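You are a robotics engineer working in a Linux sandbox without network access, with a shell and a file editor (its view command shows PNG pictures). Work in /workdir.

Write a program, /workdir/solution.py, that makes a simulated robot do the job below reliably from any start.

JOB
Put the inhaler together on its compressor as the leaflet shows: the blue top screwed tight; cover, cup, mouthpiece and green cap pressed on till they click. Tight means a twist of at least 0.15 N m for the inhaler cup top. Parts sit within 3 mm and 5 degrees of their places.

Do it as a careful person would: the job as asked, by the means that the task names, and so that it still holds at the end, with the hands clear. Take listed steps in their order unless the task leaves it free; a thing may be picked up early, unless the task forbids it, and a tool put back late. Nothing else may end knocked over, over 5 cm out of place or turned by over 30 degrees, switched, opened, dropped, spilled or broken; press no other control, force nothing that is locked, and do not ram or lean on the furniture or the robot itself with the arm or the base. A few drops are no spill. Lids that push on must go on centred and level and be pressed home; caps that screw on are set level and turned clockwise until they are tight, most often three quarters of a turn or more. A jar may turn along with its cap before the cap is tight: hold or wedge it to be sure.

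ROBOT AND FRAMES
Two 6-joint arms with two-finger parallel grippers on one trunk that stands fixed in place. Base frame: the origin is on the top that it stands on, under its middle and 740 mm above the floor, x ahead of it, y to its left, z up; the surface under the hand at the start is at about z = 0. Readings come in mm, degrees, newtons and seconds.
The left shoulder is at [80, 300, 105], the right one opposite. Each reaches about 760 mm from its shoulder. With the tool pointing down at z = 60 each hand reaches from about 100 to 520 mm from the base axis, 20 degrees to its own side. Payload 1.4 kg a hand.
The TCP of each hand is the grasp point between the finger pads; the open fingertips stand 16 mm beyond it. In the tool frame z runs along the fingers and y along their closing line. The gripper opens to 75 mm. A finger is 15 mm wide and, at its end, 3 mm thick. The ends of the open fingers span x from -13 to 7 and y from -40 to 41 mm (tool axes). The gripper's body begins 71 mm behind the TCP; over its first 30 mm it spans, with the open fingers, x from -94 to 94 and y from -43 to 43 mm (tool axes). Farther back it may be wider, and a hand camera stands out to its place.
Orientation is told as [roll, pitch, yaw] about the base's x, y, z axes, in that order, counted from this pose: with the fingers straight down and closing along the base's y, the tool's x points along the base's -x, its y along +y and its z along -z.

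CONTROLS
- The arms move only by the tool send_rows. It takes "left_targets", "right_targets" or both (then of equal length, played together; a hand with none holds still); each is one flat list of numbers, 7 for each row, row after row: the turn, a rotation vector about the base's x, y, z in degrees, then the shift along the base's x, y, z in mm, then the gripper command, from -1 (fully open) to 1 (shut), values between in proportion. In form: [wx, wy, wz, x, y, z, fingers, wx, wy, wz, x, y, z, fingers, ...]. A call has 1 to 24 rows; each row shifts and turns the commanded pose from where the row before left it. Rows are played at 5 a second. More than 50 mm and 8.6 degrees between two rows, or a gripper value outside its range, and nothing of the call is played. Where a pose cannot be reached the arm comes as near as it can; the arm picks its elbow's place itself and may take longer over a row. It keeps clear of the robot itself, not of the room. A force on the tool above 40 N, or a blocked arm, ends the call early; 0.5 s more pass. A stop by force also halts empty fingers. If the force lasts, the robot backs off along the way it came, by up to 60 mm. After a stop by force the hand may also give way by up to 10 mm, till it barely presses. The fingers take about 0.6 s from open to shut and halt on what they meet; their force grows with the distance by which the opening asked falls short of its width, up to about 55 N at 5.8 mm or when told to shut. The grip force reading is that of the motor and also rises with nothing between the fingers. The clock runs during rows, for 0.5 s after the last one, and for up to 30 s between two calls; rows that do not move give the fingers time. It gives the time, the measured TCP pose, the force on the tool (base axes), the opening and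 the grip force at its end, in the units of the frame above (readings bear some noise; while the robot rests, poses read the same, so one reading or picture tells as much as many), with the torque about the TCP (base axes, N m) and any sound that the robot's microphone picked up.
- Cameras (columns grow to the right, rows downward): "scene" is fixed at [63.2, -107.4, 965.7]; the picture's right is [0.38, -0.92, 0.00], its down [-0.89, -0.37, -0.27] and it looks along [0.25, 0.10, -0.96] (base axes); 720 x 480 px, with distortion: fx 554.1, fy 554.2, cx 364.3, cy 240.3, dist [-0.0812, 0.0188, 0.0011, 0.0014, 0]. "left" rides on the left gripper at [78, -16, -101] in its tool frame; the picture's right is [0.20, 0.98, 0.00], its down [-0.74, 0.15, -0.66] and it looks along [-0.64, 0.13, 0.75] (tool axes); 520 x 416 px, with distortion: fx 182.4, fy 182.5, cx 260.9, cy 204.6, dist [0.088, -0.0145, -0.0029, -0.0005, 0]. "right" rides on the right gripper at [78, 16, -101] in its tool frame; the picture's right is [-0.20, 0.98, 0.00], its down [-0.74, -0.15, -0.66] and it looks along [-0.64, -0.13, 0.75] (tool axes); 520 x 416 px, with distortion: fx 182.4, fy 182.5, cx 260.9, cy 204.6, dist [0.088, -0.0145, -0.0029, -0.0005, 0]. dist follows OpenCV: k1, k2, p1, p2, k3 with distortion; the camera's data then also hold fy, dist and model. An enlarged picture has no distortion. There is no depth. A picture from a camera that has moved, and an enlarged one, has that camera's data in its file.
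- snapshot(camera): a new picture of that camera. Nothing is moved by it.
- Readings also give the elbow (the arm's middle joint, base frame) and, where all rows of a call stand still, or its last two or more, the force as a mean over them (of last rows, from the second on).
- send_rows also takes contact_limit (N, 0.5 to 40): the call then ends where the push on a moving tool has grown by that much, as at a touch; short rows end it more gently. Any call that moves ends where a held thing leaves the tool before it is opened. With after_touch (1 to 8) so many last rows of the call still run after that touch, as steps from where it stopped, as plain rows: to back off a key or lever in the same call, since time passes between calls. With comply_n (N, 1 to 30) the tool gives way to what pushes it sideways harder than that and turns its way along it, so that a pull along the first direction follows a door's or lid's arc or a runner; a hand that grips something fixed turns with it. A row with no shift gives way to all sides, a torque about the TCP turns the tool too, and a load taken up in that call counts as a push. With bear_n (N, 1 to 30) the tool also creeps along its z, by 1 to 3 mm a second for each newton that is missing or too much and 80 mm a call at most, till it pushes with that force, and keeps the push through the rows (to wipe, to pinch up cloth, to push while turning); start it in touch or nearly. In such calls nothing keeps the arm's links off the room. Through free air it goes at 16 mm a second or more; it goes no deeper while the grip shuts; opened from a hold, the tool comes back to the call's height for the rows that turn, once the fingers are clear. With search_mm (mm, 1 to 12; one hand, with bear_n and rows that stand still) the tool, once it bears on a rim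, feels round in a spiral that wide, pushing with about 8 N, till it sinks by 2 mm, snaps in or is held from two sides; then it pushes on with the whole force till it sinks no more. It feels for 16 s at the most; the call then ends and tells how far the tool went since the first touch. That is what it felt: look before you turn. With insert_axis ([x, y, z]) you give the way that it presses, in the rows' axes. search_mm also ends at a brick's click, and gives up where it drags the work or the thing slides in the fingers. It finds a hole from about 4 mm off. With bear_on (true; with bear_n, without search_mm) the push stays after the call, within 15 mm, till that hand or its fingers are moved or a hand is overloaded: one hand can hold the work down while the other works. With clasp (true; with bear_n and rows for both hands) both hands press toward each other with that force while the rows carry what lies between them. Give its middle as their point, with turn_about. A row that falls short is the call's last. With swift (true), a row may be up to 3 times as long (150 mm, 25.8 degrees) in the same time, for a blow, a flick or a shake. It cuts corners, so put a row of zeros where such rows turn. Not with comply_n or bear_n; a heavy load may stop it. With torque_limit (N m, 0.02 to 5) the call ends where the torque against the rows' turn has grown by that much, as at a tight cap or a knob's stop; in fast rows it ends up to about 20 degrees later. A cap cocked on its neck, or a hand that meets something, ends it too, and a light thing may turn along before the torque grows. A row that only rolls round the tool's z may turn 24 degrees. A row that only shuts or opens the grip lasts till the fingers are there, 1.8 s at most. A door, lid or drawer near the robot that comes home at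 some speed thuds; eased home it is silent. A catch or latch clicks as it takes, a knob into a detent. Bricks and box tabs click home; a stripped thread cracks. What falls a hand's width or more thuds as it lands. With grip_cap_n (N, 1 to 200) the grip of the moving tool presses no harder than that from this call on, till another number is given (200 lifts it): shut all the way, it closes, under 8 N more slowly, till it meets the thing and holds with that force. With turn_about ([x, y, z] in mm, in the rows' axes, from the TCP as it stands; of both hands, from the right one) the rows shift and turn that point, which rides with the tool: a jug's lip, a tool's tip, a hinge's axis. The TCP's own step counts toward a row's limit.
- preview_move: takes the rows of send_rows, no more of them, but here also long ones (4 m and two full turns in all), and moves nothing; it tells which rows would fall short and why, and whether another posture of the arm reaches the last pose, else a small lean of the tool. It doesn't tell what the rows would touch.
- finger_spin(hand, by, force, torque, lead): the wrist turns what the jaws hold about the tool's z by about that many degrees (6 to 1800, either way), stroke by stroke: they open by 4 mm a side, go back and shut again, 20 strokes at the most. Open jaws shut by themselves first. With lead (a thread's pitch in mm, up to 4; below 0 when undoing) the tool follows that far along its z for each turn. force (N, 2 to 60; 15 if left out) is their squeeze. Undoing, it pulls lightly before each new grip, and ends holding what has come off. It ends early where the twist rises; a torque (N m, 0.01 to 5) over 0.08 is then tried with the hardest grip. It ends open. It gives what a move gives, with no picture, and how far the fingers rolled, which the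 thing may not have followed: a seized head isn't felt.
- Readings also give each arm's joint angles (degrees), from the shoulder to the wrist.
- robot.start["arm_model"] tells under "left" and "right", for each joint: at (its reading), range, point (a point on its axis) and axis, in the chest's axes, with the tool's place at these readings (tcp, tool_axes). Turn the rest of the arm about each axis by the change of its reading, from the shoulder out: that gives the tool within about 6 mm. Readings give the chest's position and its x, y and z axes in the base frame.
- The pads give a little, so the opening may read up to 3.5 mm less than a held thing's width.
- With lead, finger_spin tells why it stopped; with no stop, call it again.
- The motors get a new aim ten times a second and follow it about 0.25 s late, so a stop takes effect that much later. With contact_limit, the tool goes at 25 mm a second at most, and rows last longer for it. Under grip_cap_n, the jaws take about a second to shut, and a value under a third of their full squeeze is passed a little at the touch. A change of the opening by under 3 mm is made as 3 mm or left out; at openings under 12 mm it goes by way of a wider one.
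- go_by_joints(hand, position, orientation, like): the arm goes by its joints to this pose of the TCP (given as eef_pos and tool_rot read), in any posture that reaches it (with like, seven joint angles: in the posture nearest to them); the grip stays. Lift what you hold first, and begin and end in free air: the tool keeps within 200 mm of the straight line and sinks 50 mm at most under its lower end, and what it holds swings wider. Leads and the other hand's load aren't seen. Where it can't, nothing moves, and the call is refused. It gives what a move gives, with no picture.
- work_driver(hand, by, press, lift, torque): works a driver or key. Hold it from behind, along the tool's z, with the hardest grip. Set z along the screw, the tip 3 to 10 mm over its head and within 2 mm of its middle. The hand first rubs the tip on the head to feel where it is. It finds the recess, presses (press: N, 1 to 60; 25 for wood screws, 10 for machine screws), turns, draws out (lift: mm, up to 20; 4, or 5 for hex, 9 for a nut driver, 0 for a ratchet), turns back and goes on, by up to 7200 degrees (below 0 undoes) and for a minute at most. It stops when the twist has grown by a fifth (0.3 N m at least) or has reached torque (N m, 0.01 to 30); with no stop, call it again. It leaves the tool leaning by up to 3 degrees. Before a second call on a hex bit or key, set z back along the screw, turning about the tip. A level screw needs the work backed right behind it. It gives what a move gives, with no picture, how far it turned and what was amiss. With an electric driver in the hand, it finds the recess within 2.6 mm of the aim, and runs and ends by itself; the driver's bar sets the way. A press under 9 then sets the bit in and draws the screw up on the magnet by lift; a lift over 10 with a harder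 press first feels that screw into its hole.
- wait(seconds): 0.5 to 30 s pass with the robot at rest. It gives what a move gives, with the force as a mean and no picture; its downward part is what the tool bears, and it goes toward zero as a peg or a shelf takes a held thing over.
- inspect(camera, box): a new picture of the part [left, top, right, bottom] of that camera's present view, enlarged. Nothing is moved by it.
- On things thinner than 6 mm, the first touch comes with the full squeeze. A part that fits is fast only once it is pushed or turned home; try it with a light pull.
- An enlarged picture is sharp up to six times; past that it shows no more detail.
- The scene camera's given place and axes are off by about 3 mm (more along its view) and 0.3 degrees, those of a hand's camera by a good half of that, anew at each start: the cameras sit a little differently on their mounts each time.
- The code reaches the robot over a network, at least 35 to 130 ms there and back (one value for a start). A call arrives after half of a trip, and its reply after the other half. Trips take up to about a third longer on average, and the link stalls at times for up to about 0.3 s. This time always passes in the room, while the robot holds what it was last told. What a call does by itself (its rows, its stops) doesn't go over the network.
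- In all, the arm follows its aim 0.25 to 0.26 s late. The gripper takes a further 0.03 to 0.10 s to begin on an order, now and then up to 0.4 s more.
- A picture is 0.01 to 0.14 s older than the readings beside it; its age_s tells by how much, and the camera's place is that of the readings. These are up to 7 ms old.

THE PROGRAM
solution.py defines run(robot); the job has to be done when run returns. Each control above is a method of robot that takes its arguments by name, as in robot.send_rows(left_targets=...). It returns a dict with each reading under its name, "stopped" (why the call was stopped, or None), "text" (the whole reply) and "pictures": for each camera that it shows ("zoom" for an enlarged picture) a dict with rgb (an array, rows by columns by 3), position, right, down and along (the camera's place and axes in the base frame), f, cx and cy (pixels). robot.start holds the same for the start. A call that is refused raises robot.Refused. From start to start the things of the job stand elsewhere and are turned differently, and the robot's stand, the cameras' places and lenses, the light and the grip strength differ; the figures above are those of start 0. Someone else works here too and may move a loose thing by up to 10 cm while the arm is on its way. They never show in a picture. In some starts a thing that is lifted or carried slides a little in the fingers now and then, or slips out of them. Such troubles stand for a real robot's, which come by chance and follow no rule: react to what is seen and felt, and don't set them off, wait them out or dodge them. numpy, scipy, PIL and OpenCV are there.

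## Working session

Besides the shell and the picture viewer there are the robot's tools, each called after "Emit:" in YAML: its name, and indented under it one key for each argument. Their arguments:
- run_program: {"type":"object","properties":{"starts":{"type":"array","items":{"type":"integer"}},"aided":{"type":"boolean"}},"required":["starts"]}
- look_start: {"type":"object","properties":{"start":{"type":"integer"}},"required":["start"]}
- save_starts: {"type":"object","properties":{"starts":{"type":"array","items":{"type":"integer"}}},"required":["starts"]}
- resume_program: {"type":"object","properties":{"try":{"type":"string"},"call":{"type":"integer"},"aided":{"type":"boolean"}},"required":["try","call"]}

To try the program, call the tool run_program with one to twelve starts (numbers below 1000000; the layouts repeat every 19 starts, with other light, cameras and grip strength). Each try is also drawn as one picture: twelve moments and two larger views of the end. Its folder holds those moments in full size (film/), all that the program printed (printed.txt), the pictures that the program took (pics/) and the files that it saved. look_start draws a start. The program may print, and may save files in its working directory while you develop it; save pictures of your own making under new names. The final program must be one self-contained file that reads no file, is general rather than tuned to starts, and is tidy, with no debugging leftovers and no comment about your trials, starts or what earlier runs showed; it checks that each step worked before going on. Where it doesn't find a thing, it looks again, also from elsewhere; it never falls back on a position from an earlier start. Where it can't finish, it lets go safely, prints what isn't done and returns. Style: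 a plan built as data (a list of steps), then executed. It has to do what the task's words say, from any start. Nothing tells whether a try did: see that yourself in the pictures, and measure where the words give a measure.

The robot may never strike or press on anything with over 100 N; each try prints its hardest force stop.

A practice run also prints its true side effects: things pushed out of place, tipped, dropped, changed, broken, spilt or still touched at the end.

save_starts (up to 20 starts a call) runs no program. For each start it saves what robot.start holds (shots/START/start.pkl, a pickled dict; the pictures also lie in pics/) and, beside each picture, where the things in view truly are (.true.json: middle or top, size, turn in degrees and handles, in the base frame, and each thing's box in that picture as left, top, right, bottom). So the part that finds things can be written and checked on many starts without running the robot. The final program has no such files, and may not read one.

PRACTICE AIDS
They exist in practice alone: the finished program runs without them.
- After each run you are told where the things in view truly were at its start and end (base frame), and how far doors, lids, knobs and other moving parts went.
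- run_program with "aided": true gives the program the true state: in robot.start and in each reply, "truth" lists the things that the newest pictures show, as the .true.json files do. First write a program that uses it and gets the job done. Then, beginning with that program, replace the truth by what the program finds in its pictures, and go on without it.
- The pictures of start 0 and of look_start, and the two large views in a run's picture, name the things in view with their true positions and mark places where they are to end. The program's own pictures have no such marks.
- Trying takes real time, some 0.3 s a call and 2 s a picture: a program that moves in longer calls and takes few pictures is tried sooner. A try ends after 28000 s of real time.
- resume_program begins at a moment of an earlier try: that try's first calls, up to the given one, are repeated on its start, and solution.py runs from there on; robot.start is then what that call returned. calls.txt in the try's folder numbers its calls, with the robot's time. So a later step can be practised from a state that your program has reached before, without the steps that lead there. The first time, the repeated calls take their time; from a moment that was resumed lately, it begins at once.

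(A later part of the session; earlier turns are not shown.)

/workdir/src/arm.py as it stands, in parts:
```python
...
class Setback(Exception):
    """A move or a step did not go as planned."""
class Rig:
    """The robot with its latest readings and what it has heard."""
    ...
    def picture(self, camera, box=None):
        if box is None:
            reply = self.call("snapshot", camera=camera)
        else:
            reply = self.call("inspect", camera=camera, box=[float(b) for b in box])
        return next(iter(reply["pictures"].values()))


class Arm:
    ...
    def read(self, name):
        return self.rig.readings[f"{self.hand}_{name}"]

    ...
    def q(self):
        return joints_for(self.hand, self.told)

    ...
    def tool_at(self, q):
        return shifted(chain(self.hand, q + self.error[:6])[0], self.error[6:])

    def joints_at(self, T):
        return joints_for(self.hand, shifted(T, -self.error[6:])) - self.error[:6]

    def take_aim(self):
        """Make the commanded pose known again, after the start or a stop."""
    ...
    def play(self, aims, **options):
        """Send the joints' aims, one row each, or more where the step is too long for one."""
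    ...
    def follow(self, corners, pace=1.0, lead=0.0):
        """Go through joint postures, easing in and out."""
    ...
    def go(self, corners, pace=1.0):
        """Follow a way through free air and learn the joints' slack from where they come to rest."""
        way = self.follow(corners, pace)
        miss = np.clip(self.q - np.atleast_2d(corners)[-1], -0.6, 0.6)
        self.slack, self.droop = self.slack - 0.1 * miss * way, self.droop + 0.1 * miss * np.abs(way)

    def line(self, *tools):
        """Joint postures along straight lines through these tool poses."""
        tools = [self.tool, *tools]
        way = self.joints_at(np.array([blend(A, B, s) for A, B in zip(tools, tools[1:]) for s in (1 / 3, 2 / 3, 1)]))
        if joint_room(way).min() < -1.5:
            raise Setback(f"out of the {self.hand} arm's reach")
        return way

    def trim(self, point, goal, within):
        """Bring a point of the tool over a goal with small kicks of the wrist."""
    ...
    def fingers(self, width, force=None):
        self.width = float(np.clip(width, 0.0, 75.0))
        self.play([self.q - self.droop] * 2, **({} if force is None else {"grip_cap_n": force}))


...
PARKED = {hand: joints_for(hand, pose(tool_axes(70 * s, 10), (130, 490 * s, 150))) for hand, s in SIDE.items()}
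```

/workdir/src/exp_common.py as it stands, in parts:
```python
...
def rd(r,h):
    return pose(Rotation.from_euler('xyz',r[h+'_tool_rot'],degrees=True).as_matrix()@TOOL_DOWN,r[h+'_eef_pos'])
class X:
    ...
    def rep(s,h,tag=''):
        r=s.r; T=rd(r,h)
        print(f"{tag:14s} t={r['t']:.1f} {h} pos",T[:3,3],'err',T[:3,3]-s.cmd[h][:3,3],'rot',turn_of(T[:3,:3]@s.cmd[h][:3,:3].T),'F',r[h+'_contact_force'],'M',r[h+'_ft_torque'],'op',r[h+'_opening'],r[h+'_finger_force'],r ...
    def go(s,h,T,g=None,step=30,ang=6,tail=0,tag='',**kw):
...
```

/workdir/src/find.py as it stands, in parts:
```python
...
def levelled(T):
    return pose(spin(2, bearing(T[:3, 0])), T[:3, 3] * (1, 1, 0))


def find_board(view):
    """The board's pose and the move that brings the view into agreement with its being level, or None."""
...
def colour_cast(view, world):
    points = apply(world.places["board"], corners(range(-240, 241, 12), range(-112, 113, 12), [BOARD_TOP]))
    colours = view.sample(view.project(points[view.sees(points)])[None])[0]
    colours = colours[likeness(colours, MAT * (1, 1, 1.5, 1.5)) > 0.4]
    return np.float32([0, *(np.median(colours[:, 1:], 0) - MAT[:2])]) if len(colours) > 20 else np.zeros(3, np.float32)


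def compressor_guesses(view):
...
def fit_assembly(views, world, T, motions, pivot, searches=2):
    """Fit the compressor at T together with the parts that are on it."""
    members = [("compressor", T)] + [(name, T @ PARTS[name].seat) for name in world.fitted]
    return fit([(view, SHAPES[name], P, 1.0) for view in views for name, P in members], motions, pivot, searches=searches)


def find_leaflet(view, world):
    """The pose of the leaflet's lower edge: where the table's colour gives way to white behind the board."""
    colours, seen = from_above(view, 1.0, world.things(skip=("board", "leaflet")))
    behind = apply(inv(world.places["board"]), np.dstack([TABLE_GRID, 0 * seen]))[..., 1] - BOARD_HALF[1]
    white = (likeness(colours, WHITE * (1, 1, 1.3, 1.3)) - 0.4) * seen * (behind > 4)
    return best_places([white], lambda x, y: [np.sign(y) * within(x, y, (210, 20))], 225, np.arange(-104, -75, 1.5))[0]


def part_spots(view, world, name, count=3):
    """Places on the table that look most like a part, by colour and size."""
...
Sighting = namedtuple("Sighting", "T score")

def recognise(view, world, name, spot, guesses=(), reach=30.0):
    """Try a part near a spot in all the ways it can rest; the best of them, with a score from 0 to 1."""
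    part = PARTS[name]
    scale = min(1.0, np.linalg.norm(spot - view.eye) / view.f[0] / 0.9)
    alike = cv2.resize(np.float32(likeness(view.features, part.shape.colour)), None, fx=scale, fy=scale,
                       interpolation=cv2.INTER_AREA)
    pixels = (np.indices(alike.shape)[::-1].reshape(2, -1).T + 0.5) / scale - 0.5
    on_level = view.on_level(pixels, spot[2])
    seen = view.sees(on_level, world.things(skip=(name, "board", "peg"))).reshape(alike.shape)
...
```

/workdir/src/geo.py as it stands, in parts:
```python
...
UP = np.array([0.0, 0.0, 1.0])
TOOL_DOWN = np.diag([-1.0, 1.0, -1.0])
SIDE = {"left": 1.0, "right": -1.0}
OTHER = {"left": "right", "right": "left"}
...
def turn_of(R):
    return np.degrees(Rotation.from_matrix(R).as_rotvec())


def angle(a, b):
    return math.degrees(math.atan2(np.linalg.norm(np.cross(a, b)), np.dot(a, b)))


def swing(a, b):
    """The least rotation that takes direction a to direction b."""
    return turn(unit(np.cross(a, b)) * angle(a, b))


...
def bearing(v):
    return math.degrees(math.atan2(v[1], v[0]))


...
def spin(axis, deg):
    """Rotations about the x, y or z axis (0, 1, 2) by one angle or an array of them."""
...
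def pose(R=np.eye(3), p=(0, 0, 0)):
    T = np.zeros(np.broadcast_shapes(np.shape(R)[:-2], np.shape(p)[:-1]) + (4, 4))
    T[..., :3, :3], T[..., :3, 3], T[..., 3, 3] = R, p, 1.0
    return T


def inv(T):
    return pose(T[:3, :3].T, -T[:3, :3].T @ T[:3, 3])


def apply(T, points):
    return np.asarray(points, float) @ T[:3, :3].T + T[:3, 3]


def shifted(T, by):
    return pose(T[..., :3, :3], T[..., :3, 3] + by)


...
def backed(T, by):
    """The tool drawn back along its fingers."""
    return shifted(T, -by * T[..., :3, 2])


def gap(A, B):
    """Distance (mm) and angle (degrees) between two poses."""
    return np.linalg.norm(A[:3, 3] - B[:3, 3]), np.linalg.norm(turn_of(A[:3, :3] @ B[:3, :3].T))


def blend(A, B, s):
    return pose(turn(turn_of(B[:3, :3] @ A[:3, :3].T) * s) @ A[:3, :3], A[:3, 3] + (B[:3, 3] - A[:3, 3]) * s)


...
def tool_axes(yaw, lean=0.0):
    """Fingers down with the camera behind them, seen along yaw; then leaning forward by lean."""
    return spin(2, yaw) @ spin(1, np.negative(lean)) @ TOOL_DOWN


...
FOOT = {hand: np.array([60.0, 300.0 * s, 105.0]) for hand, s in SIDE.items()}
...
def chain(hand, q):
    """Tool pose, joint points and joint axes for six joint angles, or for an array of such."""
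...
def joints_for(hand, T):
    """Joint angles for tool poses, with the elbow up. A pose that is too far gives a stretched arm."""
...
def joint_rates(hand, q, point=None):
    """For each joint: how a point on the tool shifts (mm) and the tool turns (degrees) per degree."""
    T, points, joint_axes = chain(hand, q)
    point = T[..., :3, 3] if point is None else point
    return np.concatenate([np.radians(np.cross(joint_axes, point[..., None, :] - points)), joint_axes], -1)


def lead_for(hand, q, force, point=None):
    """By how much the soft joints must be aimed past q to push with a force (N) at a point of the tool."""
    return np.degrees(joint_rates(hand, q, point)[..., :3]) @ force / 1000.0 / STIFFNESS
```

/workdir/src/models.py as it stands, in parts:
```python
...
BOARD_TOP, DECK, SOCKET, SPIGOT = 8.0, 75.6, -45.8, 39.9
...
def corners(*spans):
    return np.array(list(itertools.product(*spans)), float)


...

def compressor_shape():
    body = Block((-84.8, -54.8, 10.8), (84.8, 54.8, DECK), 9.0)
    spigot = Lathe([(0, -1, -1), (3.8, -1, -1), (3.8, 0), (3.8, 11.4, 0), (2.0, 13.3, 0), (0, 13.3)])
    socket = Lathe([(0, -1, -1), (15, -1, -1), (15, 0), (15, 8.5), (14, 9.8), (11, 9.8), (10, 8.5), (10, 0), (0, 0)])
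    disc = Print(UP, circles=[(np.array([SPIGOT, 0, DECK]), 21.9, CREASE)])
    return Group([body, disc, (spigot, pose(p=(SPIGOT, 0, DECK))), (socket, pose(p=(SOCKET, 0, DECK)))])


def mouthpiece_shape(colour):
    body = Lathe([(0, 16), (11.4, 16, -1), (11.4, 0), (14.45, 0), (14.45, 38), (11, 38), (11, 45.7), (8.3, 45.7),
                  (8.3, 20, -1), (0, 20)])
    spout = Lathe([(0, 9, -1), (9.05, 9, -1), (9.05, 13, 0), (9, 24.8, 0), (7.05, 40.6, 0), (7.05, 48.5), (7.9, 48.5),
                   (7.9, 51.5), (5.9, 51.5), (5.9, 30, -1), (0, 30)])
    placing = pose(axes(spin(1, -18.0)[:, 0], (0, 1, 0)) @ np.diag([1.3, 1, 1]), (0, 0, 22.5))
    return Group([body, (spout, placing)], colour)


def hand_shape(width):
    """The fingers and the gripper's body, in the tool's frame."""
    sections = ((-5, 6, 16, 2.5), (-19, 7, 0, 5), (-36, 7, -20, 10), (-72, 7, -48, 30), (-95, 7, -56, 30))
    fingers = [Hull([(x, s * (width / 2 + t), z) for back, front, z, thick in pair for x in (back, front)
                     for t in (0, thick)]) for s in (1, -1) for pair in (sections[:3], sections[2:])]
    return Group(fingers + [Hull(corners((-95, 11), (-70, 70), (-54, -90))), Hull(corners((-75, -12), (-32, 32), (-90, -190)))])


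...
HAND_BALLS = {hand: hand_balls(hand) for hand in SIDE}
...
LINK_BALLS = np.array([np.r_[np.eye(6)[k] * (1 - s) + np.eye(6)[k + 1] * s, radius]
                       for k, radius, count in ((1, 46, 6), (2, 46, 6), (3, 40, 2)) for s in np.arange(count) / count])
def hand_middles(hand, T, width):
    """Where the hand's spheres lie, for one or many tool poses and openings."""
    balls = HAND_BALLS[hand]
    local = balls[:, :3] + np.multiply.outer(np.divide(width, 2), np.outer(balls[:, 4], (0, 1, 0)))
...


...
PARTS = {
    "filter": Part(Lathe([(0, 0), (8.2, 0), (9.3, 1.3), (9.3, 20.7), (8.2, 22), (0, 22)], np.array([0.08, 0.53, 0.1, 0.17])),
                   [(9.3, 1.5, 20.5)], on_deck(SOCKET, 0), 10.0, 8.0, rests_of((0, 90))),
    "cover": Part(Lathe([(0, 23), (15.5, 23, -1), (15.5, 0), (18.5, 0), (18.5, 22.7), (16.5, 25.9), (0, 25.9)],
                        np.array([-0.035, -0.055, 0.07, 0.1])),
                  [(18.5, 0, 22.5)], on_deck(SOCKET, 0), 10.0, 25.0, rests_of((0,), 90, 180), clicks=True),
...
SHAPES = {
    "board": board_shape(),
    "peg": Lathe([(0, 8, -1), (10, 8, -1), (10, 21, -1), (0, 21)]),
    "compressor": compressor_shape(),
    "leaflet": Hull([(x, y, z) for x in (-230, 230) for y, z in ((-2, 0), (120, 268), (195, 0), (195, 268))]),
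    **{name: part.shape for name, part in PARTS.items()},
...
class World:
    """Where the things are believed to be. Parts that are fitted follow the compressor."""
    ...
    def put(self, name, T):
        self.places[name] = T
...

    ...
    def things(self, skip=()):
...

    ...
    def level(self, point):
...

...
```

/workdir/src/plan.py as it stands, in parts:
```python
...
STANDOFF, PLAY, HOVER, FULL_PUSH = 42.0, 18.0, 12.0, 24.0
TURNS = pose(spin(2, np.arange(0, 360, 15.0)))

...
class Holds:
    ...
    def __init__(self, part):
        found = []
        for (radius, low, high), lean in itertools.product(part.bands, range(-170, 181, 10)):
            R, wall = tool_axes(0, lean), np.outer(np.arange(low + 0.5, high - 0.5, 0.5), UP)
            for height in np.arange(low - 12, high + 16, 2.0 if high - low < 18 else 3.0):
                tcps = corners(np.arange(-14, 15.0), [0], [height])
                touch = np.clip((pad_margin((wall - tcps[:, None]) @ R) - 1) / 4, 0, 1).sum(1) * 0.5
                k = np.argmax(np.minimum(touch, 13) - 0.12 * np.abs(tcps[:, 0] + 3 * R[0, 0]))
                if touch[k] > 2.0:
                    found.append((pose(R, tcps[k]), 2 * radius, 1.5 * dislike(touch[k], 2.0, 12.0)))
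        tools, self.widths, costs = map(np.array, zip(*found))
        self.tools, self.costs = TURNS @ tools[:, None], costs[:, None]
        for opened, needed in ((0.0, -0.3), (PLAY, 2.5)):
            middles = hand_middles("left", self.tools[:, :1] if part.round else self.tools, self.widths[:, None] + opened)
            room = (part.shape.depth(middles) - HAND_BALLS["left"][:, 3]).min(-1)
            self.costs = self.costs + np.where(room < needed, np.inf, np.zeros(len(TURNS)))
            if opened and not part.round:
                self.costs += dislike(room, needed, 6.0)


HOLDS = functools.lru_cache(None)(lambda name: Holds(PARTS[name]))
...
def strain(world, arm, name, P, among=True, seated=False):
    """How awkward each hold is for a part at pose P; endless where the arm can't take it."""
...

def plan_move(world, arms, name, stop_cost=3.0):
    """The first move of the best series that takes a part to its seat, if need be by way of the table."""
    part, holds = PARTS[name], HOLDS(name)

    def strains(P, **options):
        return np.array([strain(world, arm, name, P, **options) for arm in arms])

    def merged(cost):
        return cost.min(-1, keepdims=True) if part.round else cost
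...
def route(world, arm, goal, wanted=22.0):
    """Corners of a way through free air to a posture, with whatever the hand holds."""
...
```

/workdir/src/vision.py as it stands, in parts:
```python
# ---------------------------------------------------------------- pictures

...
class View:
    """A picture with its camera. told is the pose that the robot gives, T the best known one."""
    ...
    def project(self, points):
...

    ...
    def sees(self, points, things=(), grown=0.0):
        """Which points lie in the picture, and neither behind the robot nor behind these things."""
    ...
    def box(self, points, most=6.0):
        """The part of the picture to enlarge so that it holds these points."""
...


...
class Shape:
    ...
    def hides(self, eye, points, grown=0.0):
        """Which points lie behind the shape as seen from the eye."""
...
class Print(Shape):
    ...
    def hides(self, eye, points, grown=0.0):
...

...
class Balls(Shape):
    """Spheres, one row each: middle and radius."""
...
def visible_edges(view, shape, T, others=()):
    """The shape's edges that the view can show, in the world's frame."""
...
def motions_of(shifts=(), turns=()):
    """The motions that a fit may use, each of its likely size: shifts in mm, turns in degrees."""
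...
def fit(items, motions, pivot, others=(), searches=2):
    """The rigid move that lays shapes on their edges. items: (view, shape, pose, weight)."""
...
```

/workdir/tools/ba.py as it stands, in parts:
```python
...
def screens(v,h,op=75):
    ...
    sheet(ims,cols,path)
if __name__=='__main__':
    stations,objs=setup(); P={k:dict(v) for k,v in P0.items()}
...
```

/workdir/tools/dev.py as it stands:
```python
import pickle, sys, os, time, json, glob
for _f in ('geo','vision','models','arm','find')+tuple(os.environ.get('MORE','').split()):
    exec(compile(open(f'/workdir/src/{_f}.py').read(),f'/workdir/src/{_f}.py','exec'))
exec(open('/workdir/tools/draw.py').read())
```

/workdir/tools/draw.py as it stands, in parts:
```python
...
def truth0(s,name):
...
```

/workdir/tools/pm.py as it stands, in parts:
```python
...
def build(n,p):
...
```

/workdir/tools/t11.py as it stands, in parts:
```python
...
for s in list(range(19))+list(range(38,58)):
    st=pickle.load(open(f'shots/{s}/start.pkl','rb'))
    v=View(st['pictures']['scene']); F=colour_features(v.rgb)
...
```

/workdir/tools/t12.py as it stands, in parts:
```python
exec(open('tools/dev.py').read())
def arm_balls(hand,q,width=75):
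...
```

```bash
cd /workdir && cat > src/eyes.py <<'E'


# ---------------------------------------------------------------- looking

FOUND = 0.42
WORK_AREA = corners(range(150, 500, 25), range(-420, 421, 25), (20, 70))


def robot_screen(hand, q, width=75.0):
    T, joints, _ = chain(hand, q)
    middles = np.vstack([hand_middles(hand, T, width), LINK_BALLS[:, :6] @ joints, FOOT[hand], FOOT[hand] - 60 * UP])
    return Balls(np.column_stack([middles, np.r_[HAND_BALLS[hand][:, 3], LINK_BALLS[:, 6], 52, 52]])), np.eye(4)


def around(point, reach):
    return point + corners(*[(-reach, reach)] * 3)


def nearest_turn(P, like):
    """A round part's pose, turned about its own axis to be most like another."""
    return pose(swing(like[:3, 2], P[:3, 2]) @ like[:3, :3], P[:3, 3])


class Eyes:
    """Takes pictures, and from them keeps the world and the arms' errors up to date."""

    def __init__(self, rig, world):
        self.rig, self.world = rig, world
        self.lenses = {camera: View(pic) for camera, pic in rig.robot.start["pictures"].items()}
        self.casts = {camera: np.zeros(3, np.float32) for camera in self.lenses}
        self.mounts = {hand: inv(arm.told) @ self.lenses[hand].told for hand, arm in rig.arms.items()}

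    def view(self, camera, points=None):
        """A new picture, enlarged on some points if they are given."""
        lens, arm = self.lenses[camera], self.rig.arms.get(camera)
        if arm:
            lens.T = arm.tool @ self.mounts[camera]
        view = View(self.rig.picture(camera, None if points is None else lens.box(points)), self.casts[camera])
        view.T = lens.T
        view.screens = [robot_screen(hand, other.q) for hand, other in self.rig.arms.items() if other is not arm]
        if arm:
            tool = arm.tool_at(joints_for(camera, view.told @ inv(self.mounts[camera])))
            view.T = tool @ self.mounts[camera]
            view.screens.append((hand_shape(arm.held.width if arm.held else arm.read("opening")), tool))
        return view

    def shift(self, camera, view, move):
        """Carry a view, and what is fixed to its camera, through a move."""
        view.T = move @ view.T
        view.screens[-1] = view.screens[-1] if camera == "scene" else (view.screens[-1][0], move @ view.screens[-1][1])

    def balance(self, camera, view):
        cast = colour_cast(view, self.world)
        self.casts[camera] = self.casts[camera] + cast
        view.features -= cast

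    def correct(self, arm, views, names, pivot, loose=(0.8, 0.3)):
        """Learn the arm's error from known things in its views. Gives the fit, and the move that is left over."""
        rates = np.vstack([joint_rates(arm.hand, arm.q, pivot), np.eye(3, 6)]).T
        spread = rates @ arm.doubt @ rates.T + np.diag(np.repeat(loose, 3)) ** 2
        sizes, ways = np.linalg.eigh(spread)
        held = [(SHAPES[arm.held.name], arm.tool @ arm.held.grip)] if arm.held else []
        others = self.world.things(skip=(*names, "board", "leaflet")) + held
        result = fit([(view, SHAPES[name], self.world.places[name], 1.0) for view in views for name in names],
                     (ways * np.sqrt(sizes)).T, pivot, others, searches=3)
        if result.support < 0.4 or result.count < 40:
            return result, np.eye(4)
        gain, before = arm.doubt @ rates.T @ np.linalg.inv(spread), arm.tool
        arm.error = arm.error - gain @ np.r_[apply(result.move, pivot) - pivot, turn_of(result.move[:3, :3])]
        arm.doubt = arm.doubt - gain @ (spread - result.spread - np.diag(np.repeat((0.5, 0.15), 3)) ** 2) @ gain.T
        for view in views:
            self.shift(arm.hand, view, arm.tool @ inv(before))
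        return result, arm.tool @ inv(before) @ result.move

    def get_bearings(self, arm):
        """A wide picture from the hand, set right by the things in it."""
        view = self.view(arm.hand)
        names = [name for name in self.world.places if name not in ("leaflet", "peg", "cup")]
        self.correct(arm, [view], names, apply(arm.tool, (0, 0, STANDOFF)), loose=(1.2, 0.4))
        self.balance(arm.hand, view)
        return view

    def survey(self, camera, names):
        """Look for things from where a camera stands."""
        world, arm = self.world, self.rig.arms.get(camera)
        if arm and "board" in world.places:
            wide = self.get_bearings(arm)
        else:
            wide = self.view(camera)
        if "board" not in world.places:
            found = find_board(wide)
            if not found:
                return
            world.put("board", found[0])
            self.shift(camera, wide, found[1])
            self.lenses[camera].T = wide.T
            self.balance(camera, wide)
        if "compressor" in names:
            self.find_compressor(camera, wide)
        if "compressor" in world.places:
            if "leaflet" not in world.places:
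                world.put("leaflet", find_leaflet(wide, world))
            for name in [name for name in FINDING_ORDER if name in names]:
                self.find_part(camera, wide, name)

    def find_compressor(self, camera, wide):
        guesses = compressor_guesses(wide)
        view = self.view(camera, apply(guesses[0], corners((-110, 110), (-80, 80), (0, 90))))
        fits = [fit_assembly([view], self.world, T, motions_of(np.diag([4, 4, 0.5]), [UP * 3]), T[:3, 3]) for T in guesses]
        most = max(result.count for result in fits) + 1
        score, k = max((result.support * min(1.0, 0.3 + result.count / most), k) for k, result in enumerate(fits))
        T = levelled(fits[k].move @ guesses[k])
        if score > 0.5 and view.sees(apply(T, corners((SOCKET, SPIGOT), (-10, 10), [DECK + 5]))).all():
            self.world.put("compressor", T)

    def find_part(self, camera, wide, name):
        best = Sighting(None, FOUND)
        for spot in part_spots(wide, self.world, name):
            if best.score < 0.6:
                sighting = recognise(self.view(camera, around(spot, 42)), self.world, name, spot)
                best = max(best, sighting, key=lambda s: s.score)
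        if best.T is not None:
            self.world.put(name, best.T)

    def check_part(self, arm, name):
        """Look closely at a part that the hand is about to take; False if it isn't where it was."""
        self.get_bearings(arm)
        part, T = PARTS[name], self.world.places[name]
        spot = apply(T, part.shape.centre)
        sighting = recognise(self.view(arm.hand, around(spot, part.shape.radius)), self.world, name, spot, [T], 20.0)
        if sighting.score < FOUND:
            del self.world.places[name]
            return False
        self.world.put(name, nearest_turn(sighting.T, T) if part.round else sighting.T)
        return True

    def check_grip(self, arm, view=None, loose=1.0):
        """See how the part sits between the fingers; False if it isn't there."""
        name, part = arm.held.name, PARTS[arm.held.name]
        view = view or self.view(arm.hand, apply(arm.tool @ arm.held.grip, part.points * 1.2))
        tool = view.T @ inv(self.mounts[arm.hand])
        T, (x, y, z) = tool @ arm.held.grip, tool[:3, :3].T
        turns = [x * 1.2, y * 5.0 * loose, z * 1.2] + ([] if part.round else [T[:3, 2] * 4.0 * loose])
        result = fit([(view, part.shape, T, 1.0)], motions_of([x * 2.5 * loose, y * 1.2, z * 2.5 * loose], turns),
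                     tool[:3, 3], self.world.things(skip=("board", "leaflet", "peg")))
        if result.support > 0.35:
            arm.held = arm.held._replace(grip=inv(tool) @ result.move @ T)
        return result.support > 0.35

    def find_seat(self, arm, name):
        """The pose for the held part on the compressor, as this arm sees it from where it is."""
        part, seat = PARTS[name], self.world.seat(name)
        held = apply(arm.tool @ arm.held.grip, part.points)
        views = [self.view(arm.hand), self.view(arm.hand, np.vstack([held, around(seat[:3, 3], 16)]))]
        if not self.check_grip(arm, views[1]):
            raise Setback(f"the {name} isn't in the hand")
        result, rest = self.correct(arm, views, ["compressor", *self.world.fitted], seat[:3, 3] + UP * part.sink)
        if result.support < 0.4:
            raise Setback("the compressor isn't where it was")
        return rest @ seat


FINDING_ORDER = ("cone", "cap", "top", "filter", "mouthpiece", "cover", "cup")
E
cat > src/job.py <<'E'


# ---------------------------------------------------------------- the steps

Held = namedtuple("Held", "name grip width")


class Job:
    def __init__(self, robot):
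        self.rig, self.world = Rig(robot), World()
        self.eyes = Eyes(self.rig, self.world)
        self.arms = list(self.rig.arms.values())

    def parking(self, arm):
        """The posture out of the way that hides least from the scene camera."""
        eye = self.eyes.lenses["scene"].eye

        def hidden(q):
            return robot_screen(arm.hand, q)[0].hides(eye, WORK_AREA).mean() + abs(q[0] + 85) / 4000

        return min((np.r_[swivel, PARKED[arm.hand][1:]] for swivel in range(-110, 1, 5)), key=hidden)

    def travel(self, arm, goal):
        arm.go(route(self.world, arm, goal))

    def park(self, arm):
        goal = self.parking(arm)
        if np.abs(arm.q - goal).max() > 5:
            self.travel(arm, goal)

    def get_ready(self):
        for arm in self.arms:
            arm.take_aim()
            arm.go([arm.joints_at(shifted(arm.tool, (-60, 0, 20))), self.parking(arm)])

    def vantages(self):
        """Cameras to look from, each brought into place as it is asked for."""
        for arm in self.arms:
            self.park(arm)
        yield "scene"
        for arm in self.arms:
            s = SIDE[arm.hand]
            for yaw, lean, (x, y, z) in LOOKOUTS:
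                self.travel(arm, arm.joints_at(pose(tool_axes(yaw * s, lean), (x, y * s, z))))
                yield arm.hand
            self.park(arm)

    def search(self, *names):
        def missing():
            return [name for name in names if name not in self.world.places]

        if missing():
            for camera in self.vantages():
                self.eyes.survey(camera, missing())
                if not missing():
                    return
            raise Setback("not found: " + ", ".join(missing()))

    def take(self, name):
        """Pick a part up in a way that brings it nearer to its seat."""
        part, move = PARTS[name], None
        for _ in range(4):
            self.search(name)
            move = plan_move(self.world, self.arms, name)
            arm, was = move.arm, self.world.places[name]
            self.park(self.rig.arms[OTHER[arm.hand]])
            arm.width = min(75.0, move.width + PLAY + 6)
            self.travel(arm, arm.joints_at(backed(move.pick, STANDOFF)))
            if self.eyes.check_part(arm, name) and np.all(np.less(gap(was, self.world.places[name]), (12, 12))):
                break
        else:
            raise Setback(f"the {name} keeps eluding the hand")
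        P = self.world.places[name]
        pick = P @ inv(was) @ move.pick
        arm.width = min(75.0, move.width + PLAY)
        arm.go(arm.line(backed(pick, STANDOFF * 0.6), pick), pace=0.6)
        arm.trim(np.zeros(3), pick[:3, 3], 1.0)
        grip = inv(arm.tool) @ P
        arm.fingers(0.0, part.squeeze)
        if not -5.0 < arm.read("opening") - move.width < 2.5:
            raise Setback(f"the fingers missed the {name}")
        arm.held = Held(name, blend(grip, pose(inv(move.pick)[:3, :3] @ was[:3, :3], grip[:3, 3] * (1, 0, 1)), 1.0), move.width)
        del self.world.places[name]
        arm.go(arm.line(shifted(arm.tool, UP * 25)), pace=0.6)
        if not self.eyes.check_grip(arm):
            raise Setback(f"the {name} isn't in the hand")
        return move

    def let_go(self, arm):
        """Open the fingers and draw the hand back."""
        width, arm.held = arm.held.width, None
        arm.fingers(width + PLAY)
        arm.go(arm.line(backed(arm.tool, STANDOFF)), pace=0.6)

    def set_down(self, move):
        arm, name = move.arm, move.arm.held.name
        self.travel(arm, arm.joints_at(shifted(move.goal @ inv(arm.held.grip), UP * 25)))
        self.eyes.get_bearings(arm)
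        self.eyes.check_grip(arm)
        arm.follow(arm.line(shifted(move.goal @ inv(arm.held.grip), -UP * 1.5)), pace=0.4)
        self.world.put(name, move.goal)
        self.let_go(arm)

    def line_up(self, arm, name, goal):
        """Hold the part just over its seat. Gives the tool's pose that seats it."""
        part = PARTS[name]
        self.travel(arm, arm.joints_at(shifted(goal @ inv(arm.held.grip), UP * (part.sink + HOVER))))
        for height in (6.0, 3.5, 3.0, 3.0):
            seat = self.eyes.find_seat(arm, name)
            held = arm.tool @ arm.held.grip
            seat = nearest_turn(seat, goal) if part.round else seat
            tool = seat @ inv(arm.held.grip)
            miss = held[:3, 3] - seat[:3, 3]
            if np.linalg.norm(miss[:2]) < 0.6 and miss[2] < part.sink + 7 and angle(held[:3, 2], seat[:3, 2]) < 1.5:
                break
            arm.go(arm.line(shifted(tool, UP * (part.sink + height))), pace=0.4)
            arm.trim(arm.held.grip[:3, 3], seat[:3, 3], 0.35)
        return tool

    def bring(self, name):
        """Take a part, by way of the table if need be, and hold it over its seat."""
        for _ in range(4):
            move = self.take(name)
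            if move.final:
                return move.arm, self.line_up(move.arm, name, move.goal)
            self.set_down(move)
        raise Setback(f"no good hold on the {name}")


LOOKOUTS = ((-30, 25, (270, 170, 170)), (-75, 30, (330, 150, 190)))
E
cat > src/debug.py <<'E'


# ================================================================ development only
import pickle, time, traceback
np.set_printoptions(precision=1, suppress=True, linewidth=200)
LOG = open('log.txt', 'w'); T0 = time.time(); STATE = dict(n=0, tag='', truth={}, fits=[], rig=None)
KEY={'compressor':'compr','filter':'felt','cover':'cover','cup':'medic','cone':'cone','top':'cup top','mouthpiece':'mouth','cap':'valve','board':'board','leaflet':'leaflet'}
def log(*a):
    print(f"[{STATE['rig'].readings['t'] if STATE['rig'] else 0:6.1f}]", *a, file=LOG, flush=True)
def true_of(name):
    for k, o in STATE['truth'].items():
        if KEY[name] in k: return f"{name} true {o['centre']} yaw {o['yaw']} tilt {o['tilt']} z {o['foot_top_z']}"
_call = Rig.call
def call(self, control, **kw):
    STATE['rig'] = self
    r = _call(self, control, **kw)
    for o in r.get('truth') or (): STATE['truth'][o['name']] = o
    if 'sound' in r['text'].lower() or 'click' in r['text'].lower() or 'heard' in r['text'].lower() or r.get('stopped'):
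        log('   >>', control, r.get('stopped'), {k: v for k, v in r.items() if 'sound' in k or 'heard' in k}, [l for l in r['text'].splitlines() if 'sound' in l.lower() or 'click' in l.lower()])
    return r
Rig.call = call
def overlay(view, things, name, text=''):
    sc = 1.0 if view.f[0] > 400 else 1.5
    im = cv2.resize(view.rgb[..., ::-1], None, fx=sc, fy=sc, interpolation=cv2.INTER_CUBIC).copy()
    for shape, T in things:
        e = visible_edges(view, shape, T, [(s, P) for s, P in things if s is not shape])
        for p, k in zip((view.project(e[:, :3]) + 0.5) * sc - 0.5, e[:, 9]):
            cv2.circle(im, tuple(np.round(p * 16).astype(int)), 14, [(0,0,255),(0,255,0),(255,0,255),(0,255,255)][int(k)], -1, cv2.LINE_AA, 4)
    if view.eye[2] < 400: im = im[::-1, ::-1].copy()
    STATE['n'] += 1
    for col, th in (((0,0,0),3), ((255,255,255),1)): cv2.putText(im, f"{STATE['n']} {name} {text}", (3, 18), 0, .6, col, th, cv2.LINE_AA)
    cv2.imwrite(f"ov{STATE['n']:03d}.jpg", im)
    return f"ov{STATE['n']:03d}"
def hook(owner, name, after):
    f = owner[name] if isinstance(owner, dict) else getattr(owner, name)
    def g(*a, **k):
        t = time.time(); r = f(*a, **k); after(r, time.time() - t, *a, **k); return r
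    if isinstance(owner, dict): owner[name] = g
    else: setattr(owner, name, g)
_view = Eyes.view
def view_(self, *a, **k):
    STATE['view'] = v = _view(self, *a, **k); return v
Eyes.view = view_
def tilt(T): return angle(T[:3, 2], UP)
def a_rec(r, dt, view, world, name, spot, *a, **k):
    if r.T is None: return log(' recognise', name, 'nothing')
    log(' recognise', name, f'{r.score:.2f}', apply(r.T, PARTS[name].shape.centre), f'tilt {tilt(r.T):.0f} dir {bearing(r.T[:3,2]):.0f} {dt:.1f}s', overlay(view, [(SHAPES[name], r.T)], name, f'{r.score:.2f}'), true_of(name) or '')
hook(globals(), 'recognise', a_rec)
def a_cor(r, dt, self, arm, views, names, pivot, **k):
    res, rest = r
    th = [(SHAPES[n], rest @ self.world.places[n]) for n in names] + ([(SHAPES[arm.held.name], views[0].T @ inv(self.mounts[arm.hand]) @ arm.held.grip)] if arm.held else [])
    log(' correct', arm.hand, f'sup {res.support:.2f} n {res.count:.0f} move', apply(res.move, pivot) - pivot, turn_of(res.move[:3, :3]), 'err', arm.error, f'{dt:.1f}s', *[overlay(v, th, 'correct', f'{res.support:.2f}') for v in views])
hook(Eyes, 'correct', a_cor)
_grip = Eyes.check_grip
def grip_(self, arm, view=None, **k):
    old = arm.held.grip; fits = []
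    _fit = globals()['fit']
    globals()['fit'] = lambda *a, **k: fits.append(_fit(*a, **k)) or fits[-1]
    r = _grip(self, arm, view, **k); globals()['fit'] = _fit
    d = arm.held.grip @ inv(old); v = view or STATE['view']
    log(' grip', arm.held.name, f'sup {fits[-1].support:.2f} n {fits[-1].count:.0f}', d[:3, 3], turn_of(d[:3, :3]), 'op', arm.read('opening'), arm.read('finger_force'),
        '' if view else overlay(v, [(SHAPES[arm.held.name], v.T @ inv(self.mounts[arm.hand]) @ arm.held.grip)], 'grip', f'{fits[-1].support:.2f}'))
    return r
Eyes.check_grip = grip_
def a_plan(m, dt, world, arms, name, **k):
    G = inv(world.places[name]) @ m.pick
    log('plan', name, m.arm.hand, 'final' if m.final else f'via {m.goal[:3,3]} tilt {tilt(m.goal):.0f}', f'cost {m.cost:.1f} w {m.width} alpha {angle(G[:3,2], -UP):.0f} h {G[2,3]:.0f} q', m.arm.joints_at(m.pick).round(), m.arm.joints_at(m.place).round(), f'{dt:.1f}s')
hook(globals(), 'plan_move', a_plan)
hook(globals(), 'route', lambda r, dt, *a, **k: log(' route', len(r), f'{dt:.1f}s') if len(r) > 1 or dt > 1 else None)
def a_seat(seat, dt, self, arm, name):
    h = arm.tool @ arm.held.grip
    log('seat', name, 'miss', h[:3, 3] - seat[:3, 3], f'tilt {angle(h[:3,2], seat[:3,2]):.1f}', true_of(name) or '')
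hook(Eyes, 'find_seat', a_seat)
hook(Eyes, 'find_compressor', lambda r, dt, self, *a: log('compressor', *((self.world.places['compressor'][:3, 3], round(bearing(self.world.places['compressor'][:3, 0]), 1), overlay(STATE['view'], [(SHAPES['compressor'], self.world.places['compressor'])], 'comp')) if 'compressor' in self.world.places else ('none',)), true_of('compressor') or ''))
E
cat > src/x1.py <<'E'

def run(robot):
    job=Job(robot); W=job.world
    try:
        job.get_ready(); job.search('compressor',*PARTS)
        for name in ('filter','cover','cup','cone','top'):
            part=PARTS[name]
            arm,tool=job.bring(name); q=arm.joints_at(tool)
            def rep(tag):
                d=arm.tool@arm.held.grip; s=tool@arm.held.grip
                log(' ',tag,d[:3,3]-s[:3,3],'F',np.array(arm.read('contact_force')),'op',arm.read('opening'),'clicks',job.rig.clicks)
            arm.follow(arm.line(tool),pace=0.25); rep('down')
            base=arm.aim
            for F in ((3,6,9,12,15,18,21,24) if part.clicks else (2,4)):
                c=job.rig.clicks
                arm.play(np.linspace(arm.aim,base+lead_for(arm.hand,q,-UP*F),4)[[1,2,3,3]]); rep(f'F{F}')
                if job.rig.clicks>c: break
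            arm.play(np.linspace(arm.aim,base,5)[[1,2,3,4,4]]); rep('eased')
            try: job.eyes.find_seat(arm,name)
            except Setback as e: log(e)
            W.fitted.append(name); W.put(name,W.seat(name)); job.let_go(arm)
            job.eyes.correct(arm,[job.eyes.view(arm.hand,around(W.seat(name)[:3,3]+UP*15,28))],['compressor',*W.fitted],W.seat(name)[:3,3]); log('END',true_of(name))
    except Exception:
        log(traceback.format_exc()); print(traceback.format_exc()[-300:])
E
cat > build.sh <<'E'
#!/bin/bash
# build.sh [extra pieces]
cd /workdir/src; cat geo.py vision.py models.py arm.py find.py plan.py eyes.py job.py $(for f in "$@"; do echo $f.py; done) > ../solution.py; cd ..; python -c "import ast;ast.parse(open('solution.py').read())"; wc -l solution.py
E
chmod +x build.sh
cat > tools/t13.py <<'E'
import os; os.environ['MORE']='plan eyes job'
exec(open('tools/dev.py').read())
class FR: pass
def world_of(s):
    W=World()
    for n in ('board','compressor'):
        o=truth0(s,n); W.put(n,pose(spin(2,o['yaw']),(*o['centre'][:2],0)))
    o=truth0(s,'leaflet'); W.put('leaflet',pose(spin(2,o['yaw']),(*o['centre'][:2],0))@pose(p=(0,-97,0)))
    return W
def fake_rig(s):
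    r=FR(); r.start=pickle.load(open(f'shots/{s}/start.pkl','rb')); rig=Rig(r)
    for h in SIDE:
        T=chain(h,PARKED[h])[0]; rig.readings[h+'_eef_pos']=T[:3,3]; rig.readings[h+'_tool_rot']=Rotation.from_matrix(T[:3,:3]@TOOL_DOWN).as_euler('xyz',degrees=True)
    return rig
if __name__=='__main__':
    for n in PARTS:
        t=time.time(); H=HOLDS(n); print(n,H.tools.shape,np.isfinite(H.costs).sum(),round(time.time()-t,1))
    for s in map(int,sys.argv[1:]):
        W=world_of(s); rig=fake_rig(s); arms=list(rig.arms.values()); rng=np.random.default_rng(s)
        for n,p in PARTS.items():
            o=truth0(s,n); R,h,_=p.rests[0 if o['tilt']<45 else 1]; c=np.array(o['centre'])
            T=pose(spin(2,rng.uniform(0,360))@R,UP*(h+W.level(c))); W.put(n,shifted(T,(c-apply(T,[18.5,0,23] if n=='mouthpiece' else p.shape.centre))*(1,1,0)))
        for n in PARTS:
            for k in range(4):
                t=time.time()
                try: m=plan_move(W,arms,n)
                except Setback as e: print(s,e); break
                G=inv(W.places[n])@m.pick
                print(s,n,m.arm.hand,'final' if m.final else f'via {m.goal[:3,3].round()} tilt {angle(m.goal[:3,2],UP):.0f}',f'cost {m.cost:.1f} w {m.width} alpha {angle(G[:3,2],-UP):.0f} h {G[2,3]:.0f}',m.arm.joints_at(m.pick).round(),m.arm.joints_at(m.place).round(),f'{time.time()-t:.1f}s')
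                W.put(n,m.goal)
                if m.final: break
            W.fitted.append(n); W.put(n,W.seat(n))
E
python tools/t13.py 0 1 2
```

```text
filter (459, 24, 4, 4) 11016 0.0
cover (499, 24, 4, 4) 11976 0.0
cup (666, 24, 4, 4) 15888 0.1
cone (624, 24, 4, 4) 5568 0.1
top (1201, 24, 4, 4) 16512 0.1
mouthpiece (1171, 24, 4, 4) 5109 0.6
cap (540, 24, 4, 4) 12960 0.0
0 no way to take the filter to its place
0 cover right final cost 3.3 w 37.0 alpha 20 h 24 [62. 41. 70. 49. 93.  9.] [33. 25. 80. 55. 91.  4.] 0.4s
0 cup left via [267. 107.  27.] tilt 90 cost 6.6 w 37.8 alpha 100 h 8 [ 71.  41.  72.  66. 100. -94.] [ 30.  10. 118.  55.  80.  75.] 2.4s
0 cup left final cost 3.6 w 37.8 alpha 60 h 32 [ 72.  21. 112.  61. 116. -60.] [ 53.  20.  99.  28. 143.  50.] 0.4s
0 cone left final cost 4.0 w 12.0 alpha 30 h 49 [ 27.  -4. 126.  32. 106.  29.] [ 36.  24.  73.  55.  78. -22.] 0.3s
0 top right final cost 3.3 w 22.7 alpha 40 h 42 [ 25.  -6. 133.  24. 118.  39.] [ 46.  21.  78.  46. 110.  26.] 0.7s
0 mouthpiece left final cost 4.0 w 28.9 alpha 50 h 36 [ 65.  35.  87.  20. 125.  36.] [ 51.  22.  75.  56. 134.  53.] 0.2s
0 cap left final cost 6.1 w 28.8 alpha 40 h 18 [ 27. -33. 155.  30. 120.  43.] [ 45.  22.  67.  60. 117.  37.] 0.3s
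1 filter right final cost 5.0 w 18.6 alpha 20 h 28 [ 67.  29.  94.  58. 110. -87.] [ 13.  23.  87.  65.  70. 103.] 0.4s
1 cover right final cost 3.3 w 37.0 alpha 20 h 24 [ 70.  39.  72.  58. 107.  57.] [27. 22. 84. 54. 88. -4.] 0.4s
1 cup right final cost 5.2 w 37.8 alpha 80 h 32 [ 16.   4. 125.  60.  96. -35.] [  5. -18. 160. -34.  35. -14.] 0.5s
1 cone right final cost 3.9 w 12.0 alpha 20 h 49 [39. 44. 59. 57. 89. -2.] [ 32.   6.  94.  66. 104.  44.] 0.2s
1 top right final cost 3.2 w 22.7 alpha 30 h 42 [-24.  27.  99.  55.  60.  88.] [  51.    1.  107.   67.  120. -101.] 0.8s
1 no way to take the mouthpiece to its place
1 cap right final cost 6.1 w 28.8 alpha 30 h 20 [74. 42. 73. 36. 98. 14.] [ 24.  -1.  91.  66.  73. -33.] 0.3s
2 filter left final cost 5.0 w 18.6 alpha 20 h 28 [ 66.   5. 126.  47. 110. -96.] [  45.   22.   89.   64.  109. -104.] 0.4s
2 cover left final cost 3.3 w 37.0 alpha 20 h 24 [ -7.  29.  89.  64.  70. -95.] [31. 21. 86. 54. 91.  3.] 0.4s
2 cup right final cost 3.7 w 37.8 alpha 70 h 32 [ 22.  -3. 135.  49.  70.  89.] [ 67.  45.  68.  18. 149.  37.] 0.4s
2 cone left final cost 4.0 w 12.0 alpha 20 h 49 [ 37.  37.  70.  56.  79. -34.] [ 19.  13.  86.  63.  82. -23.] 0.2s
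2 top left final cost 3.3 w 22.7 alpha 40 h 42 [49. 43. 70. 28. 87. -4.] [  9.   7.  94.  59.  55. -58.] 0.7s
2 no way to take the mouthpiece to its place
2 cap left final cost 6.1 w 28.8 alpha 30 h 20 [-27. -35. 154.  37. 109.  37.] [ 25.   8.  81.  68. 109.  38.] 0.3s
```

```bash
cd /workdir && python - <<'E'
p='src/plan.py'; s=open(p).read()
old=s[s.index("                k = np.argmax(np.minimum(touch"):s.index("                if touch[k] > 2.0:")]
new='''                beyond = ((tcps[:, None] + FINGER_ENDS @ R.T)[..., 0] * np.sign(lean)).max(1)
                touch *= (beyond < stoutest - 3.5) | (abs(R[0, 2]) < 0.6)
                k = np.argmax(np.minimum(touch, 13) - 0.12 * np.abs(tcps[:, 0] + 3 * R[0, 0]))
'''
s=s.replace(old,new).replace("        found = []\n        for (radius, low","        found, stoutest = [], max(band[0] for band in part.bands)\n        for (radius, low")
s=s.replace("TURNS = pose","FINGER_ENDS = np.array([(7.0, 0, 16), (-6.0, 0, 16)])\nTURNS = pose")
open(p,'w').write(s)
E
python tools/t13.py 0 1 2 3 4 5 6 7| grep -E "filter|mouth|cup"
```

```text
filter (349, 24, 4, 4) 8376 0.0
cup (640, 24, 4, 4) 15264 0.1
mouthpiece (1054, 24, 4, 4) 5202 0.6
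0 no way to take the filter to its place
0 cup left via [267. 107.  27.] tilt 90 cost 6.6 w 37.8 alpha 100 h 8 [ 71.  41.  72.  66. 100. -94.] [ 30.  10. 118.  55.  80.  75.] 3.2s
0 cup left final cost 3.6 w 37.8 alpha 60 h 32 [ 72.  21. 112.  61. 116. -60.] [ 53.  20.  99.  28. 143.  50.] 0.5s
0 mouthpiece left final cost 4.0 w 28.9 alpha 50 h 36 [ 65.  35.  87.  20. 125.  36.] [ 51.  22.  75.  56. 134.  53.] 0.3s
1 filter right final cost 5.0 w 18.6 alpha 20 h 28 [ 67.  29.  94.  58. 110. -87.] [ 13.  23.  87.  65.  70. 103.] 0.4s
1 cup right final cost 5.2 w 37.8 alpha 80 h 32 [ 16.   4. 125.  60.  96. -35.] [  5. -18. 160. -34.  35. -14.] 0.5s
1 no way to take the mouthpiece to its place
2 filter left final cost 5.0 w 18.6 alpha 20 h 28 [ 66.   5. 126.  47. 110. -96.] [  45.   22.   89.   64.  109. -104.] 0.4s
2 cup right final cost 3.7 w 37.8 alpha 70 h 32 [ 22.  -3. 135.  49.  70.  89.] [ 67.  45.  68.  18. 149.  37.] 0.4s
2 no way to take the mouthpiece to its place
3 filter right final cost 5.0 w 18.6 alpha 20 h 28 [ 81.  40.  76.  66. 110. -85.] [ 28.  15.  98.  62.  71. 103.] 0.3s
3 cup right final cost 5.0 w 37.8 alpha 50 h 29 [ 49. -14. 147.  14.  63. -56.] [  3.   7. 124.  46.  40.  94.] 0.4s
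3 no way to take the mouthpiece to its place
4 filter left final cost 5.0 w 18.6 alpha 10 h 28 [ 12.   1. 127.  51.  80.  97.] [  47.    9.  102.   67.  100. -104.] 0.3s
4 cup right via [ 267. -127.   27.] tilt 90 cost 6.7 w 37.8 alpha 100 h 20 [ 83.  46.  66.  68. 100. -88.] [ 29.   8. 121.  54.  80.  74.] 2.1s
4 cup right final cost 3.6 w 37.8 alpha 60 h 35 [ 71.  18. 116.  60. 117. -60.] [ 65.  10. 110.  23. 142.  47.] 0.5s
4 no way to take the mouthpiece to its place
5 filter left final cost 5.0 w 18.6 alpha 10 h 28 [  73.    9.  118.   51.  100. -102.] [ 22.  16.  93.  68.  80. 105.] 0.3s
5 cup right final cost 3.6 w 37.8 alpha 60 h 32 [114. -10. 149.  51. 118. -69.] [ 30.  15. 104.  27.  37. -51.] 0.4s
5 no way to take the mouthpiece to its place
6 filter left final cost 5.0 w 18.6 alpha 20 h 28 [ 75.  24. 102.  54. 110. -92.] [ 26.  14.  99.  63.  70. 102.] 0.3s
6 cup right final cost 3.6 w 37.8 alpha 60 h 35 [ 53.  -1. 138.  49. 119. -78.] [ 27.   1. 120.  20.  39. -45.] 0.4s
6 no way to take the mouthpiece to its place
7 no way to take the filter to its place
7 cup right final cost 3.9 w 37.8 alpha 50 h 38 [ 53.  -7. 139.  18.  62. -39.] [22. 31. 89. 56. 40. 95.] 0.4s
7 no way to take the mouthpiece to its place
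```

```bash
cd /workdir && cat > tools/t14.py <<'E'
__name__='x'
exec(open('tools/t13.py').read())
def setup(s,seed=None):
    W=world_of(s); rig=fake_rig(s); arms=list(rig.arms.values()); rng=np.random.default_rng(s if seed is None else seed)
    for n,p in PARTS.items():
        o=truth0(s,n); R,h,_=p.rests[0 if o['tilt']<45 else 1]; c=np.array(o['centre'])
        T=pose(spin(2,rng.uniform(0,360))@R,UP*(h+W.level(c))); W.put(n,shifted(T,(c-apply(T,[18.5,0,23] if n=='mouthpiece' else p.shape.centre))*(1,1,0)))
    return W,arms
def show(n,c,tag):
    H=HOLDS(n); al=np.degrees(np.arctan2(H.tools[:,0,0,2],-H.tools[:,0,2,2])).round(); c=c.min(-1); out={}
    for k in np.flatnonzero(np.isfinite(c)): out.setdefault(int(al[k]),[]).append(f"{H.tools[k,0,2,3]:.0f}"+("c" if H.widths[k]<25 and n=='mouthpiece' else ''))
    print(tag,' | '.join(f"{a}: {v[0]}..{v[-1]}({len(v)})" for a,v in sorted(out.items())))
if len(sys.argv)>2:
  for s,n in zip(sys.argv[1::2],sys.argv[2::2]):
    W,arms=setup(int(s))
    for m in PARTS:
        if m==n: break
        W.fitted.append(m); W.put(m,W.seat(m))
    show(n,HOLDS(n).costs,'all')
    for a in arms:
        show(n,strain(W,a,n,W.places[n]),a.hand+' src'); show(n,strain(W,a,n,W.seat(n),seated=True),a.hand+' dst')
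E
python tools/t14.py 0 filter 2 mouthpiece
```

```text
all -170: -8..28(13) | -160: -8..32(14) | -150: -8..34(15) | -140: -4..34(14) | -130: -2..22(9) | -120: -2..16(7) | -110: -2..20(8) | -100: -2..20(8) | -90: 2..22(8) | -80: 4..22(7) | -70: 4..22(7) | -60: 8..22(6) | -50: 10..22(5) | -40: 10..26(6) | -30: -4..28(12) | -20: -4..28(12) | -10: -4..28(12) | 0: -4..28(12) | 10: -8..28(13) | 20: -10..28(14) | 30: -10..28(14) | 40: -10..26(13) | 50: -2..22(9) | 60: 4..22(7) | 70: 4..22(7) | 80: 2..22(8) | 90: -2..20(8) | 100: -2..20(8) | 110: -2..16(7) | 120: -2..14(6) | 130: -2..14(6) | 140: -4..10(6) | 150: -8..26(12) | 160: -8..26(12) | 170: -8..26(12) | 180: -8..26(12)
left src -90: 22..22(1)
left dst -30: 28..28(1) | 30: 28..28(1)
right src -90: 22..22(1)
right dst -30: 28..28(1) | -20: 28..28(1) | -10: 28..28(1) | 10: 28..28(1) | 20: 28..28(1) | 30: 28..28(1)
all -170: -9..45(19) | -160: -9..48(20) | -150: -9..51(21) | -140: -9..51(21) | -130: -6..51(20) | -120: -6..51(20) | -110: -3..45(17) | -100: -3..45(17) | -90: 0..45(16) | -80: 0..42(15) | -70: 3..42(14) | -60: 3..45(15) | -50: 3..54c(16) | -40: 3..54c(16) | -30: -6..56c(21) | -20: -6..56c(20) | -10: -3..56c(19) | 0: -6..56c(21) | 10: -6..56c(20) | 20: -12..56c(22) | 30: -12..56c(22) | 40: -12..54c(21) | 50: -12..54c(21) | 60: -12..52c(21) | 70: -6..50c(18) | 80: -6..48c(17) | 90: -6..46c(17) | 100: -6..46c(16) | 110: -6..44c(16) | 120: -6..33(14) | 130: -6..33(14) | 140: -9..33(15) | 150: -9..42(18) | 160: -9..42(18) | 170: -9..42(18) | 180: -9..42(18)
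left src 
left dst -60: 18..45(4) | -50: 15..54c(6) | -40: 18..54c(5) | -30: 18..56c(5) | 20: 18..56c(12) | 30: 18..56c(12) | 40: 18..54c(11) | 50: 18..54c(11) | 60: 15..52c(12) | 70: 12..50c(12) | 80: 9..48c(12) | 90: 9..46c(12)
right src 
right dst 50: 42..54c(2) | 60: 15..52c(11) | 70: 12..50c(12) | 80: 9..48c(12) | 90: 9..46c(12)
```

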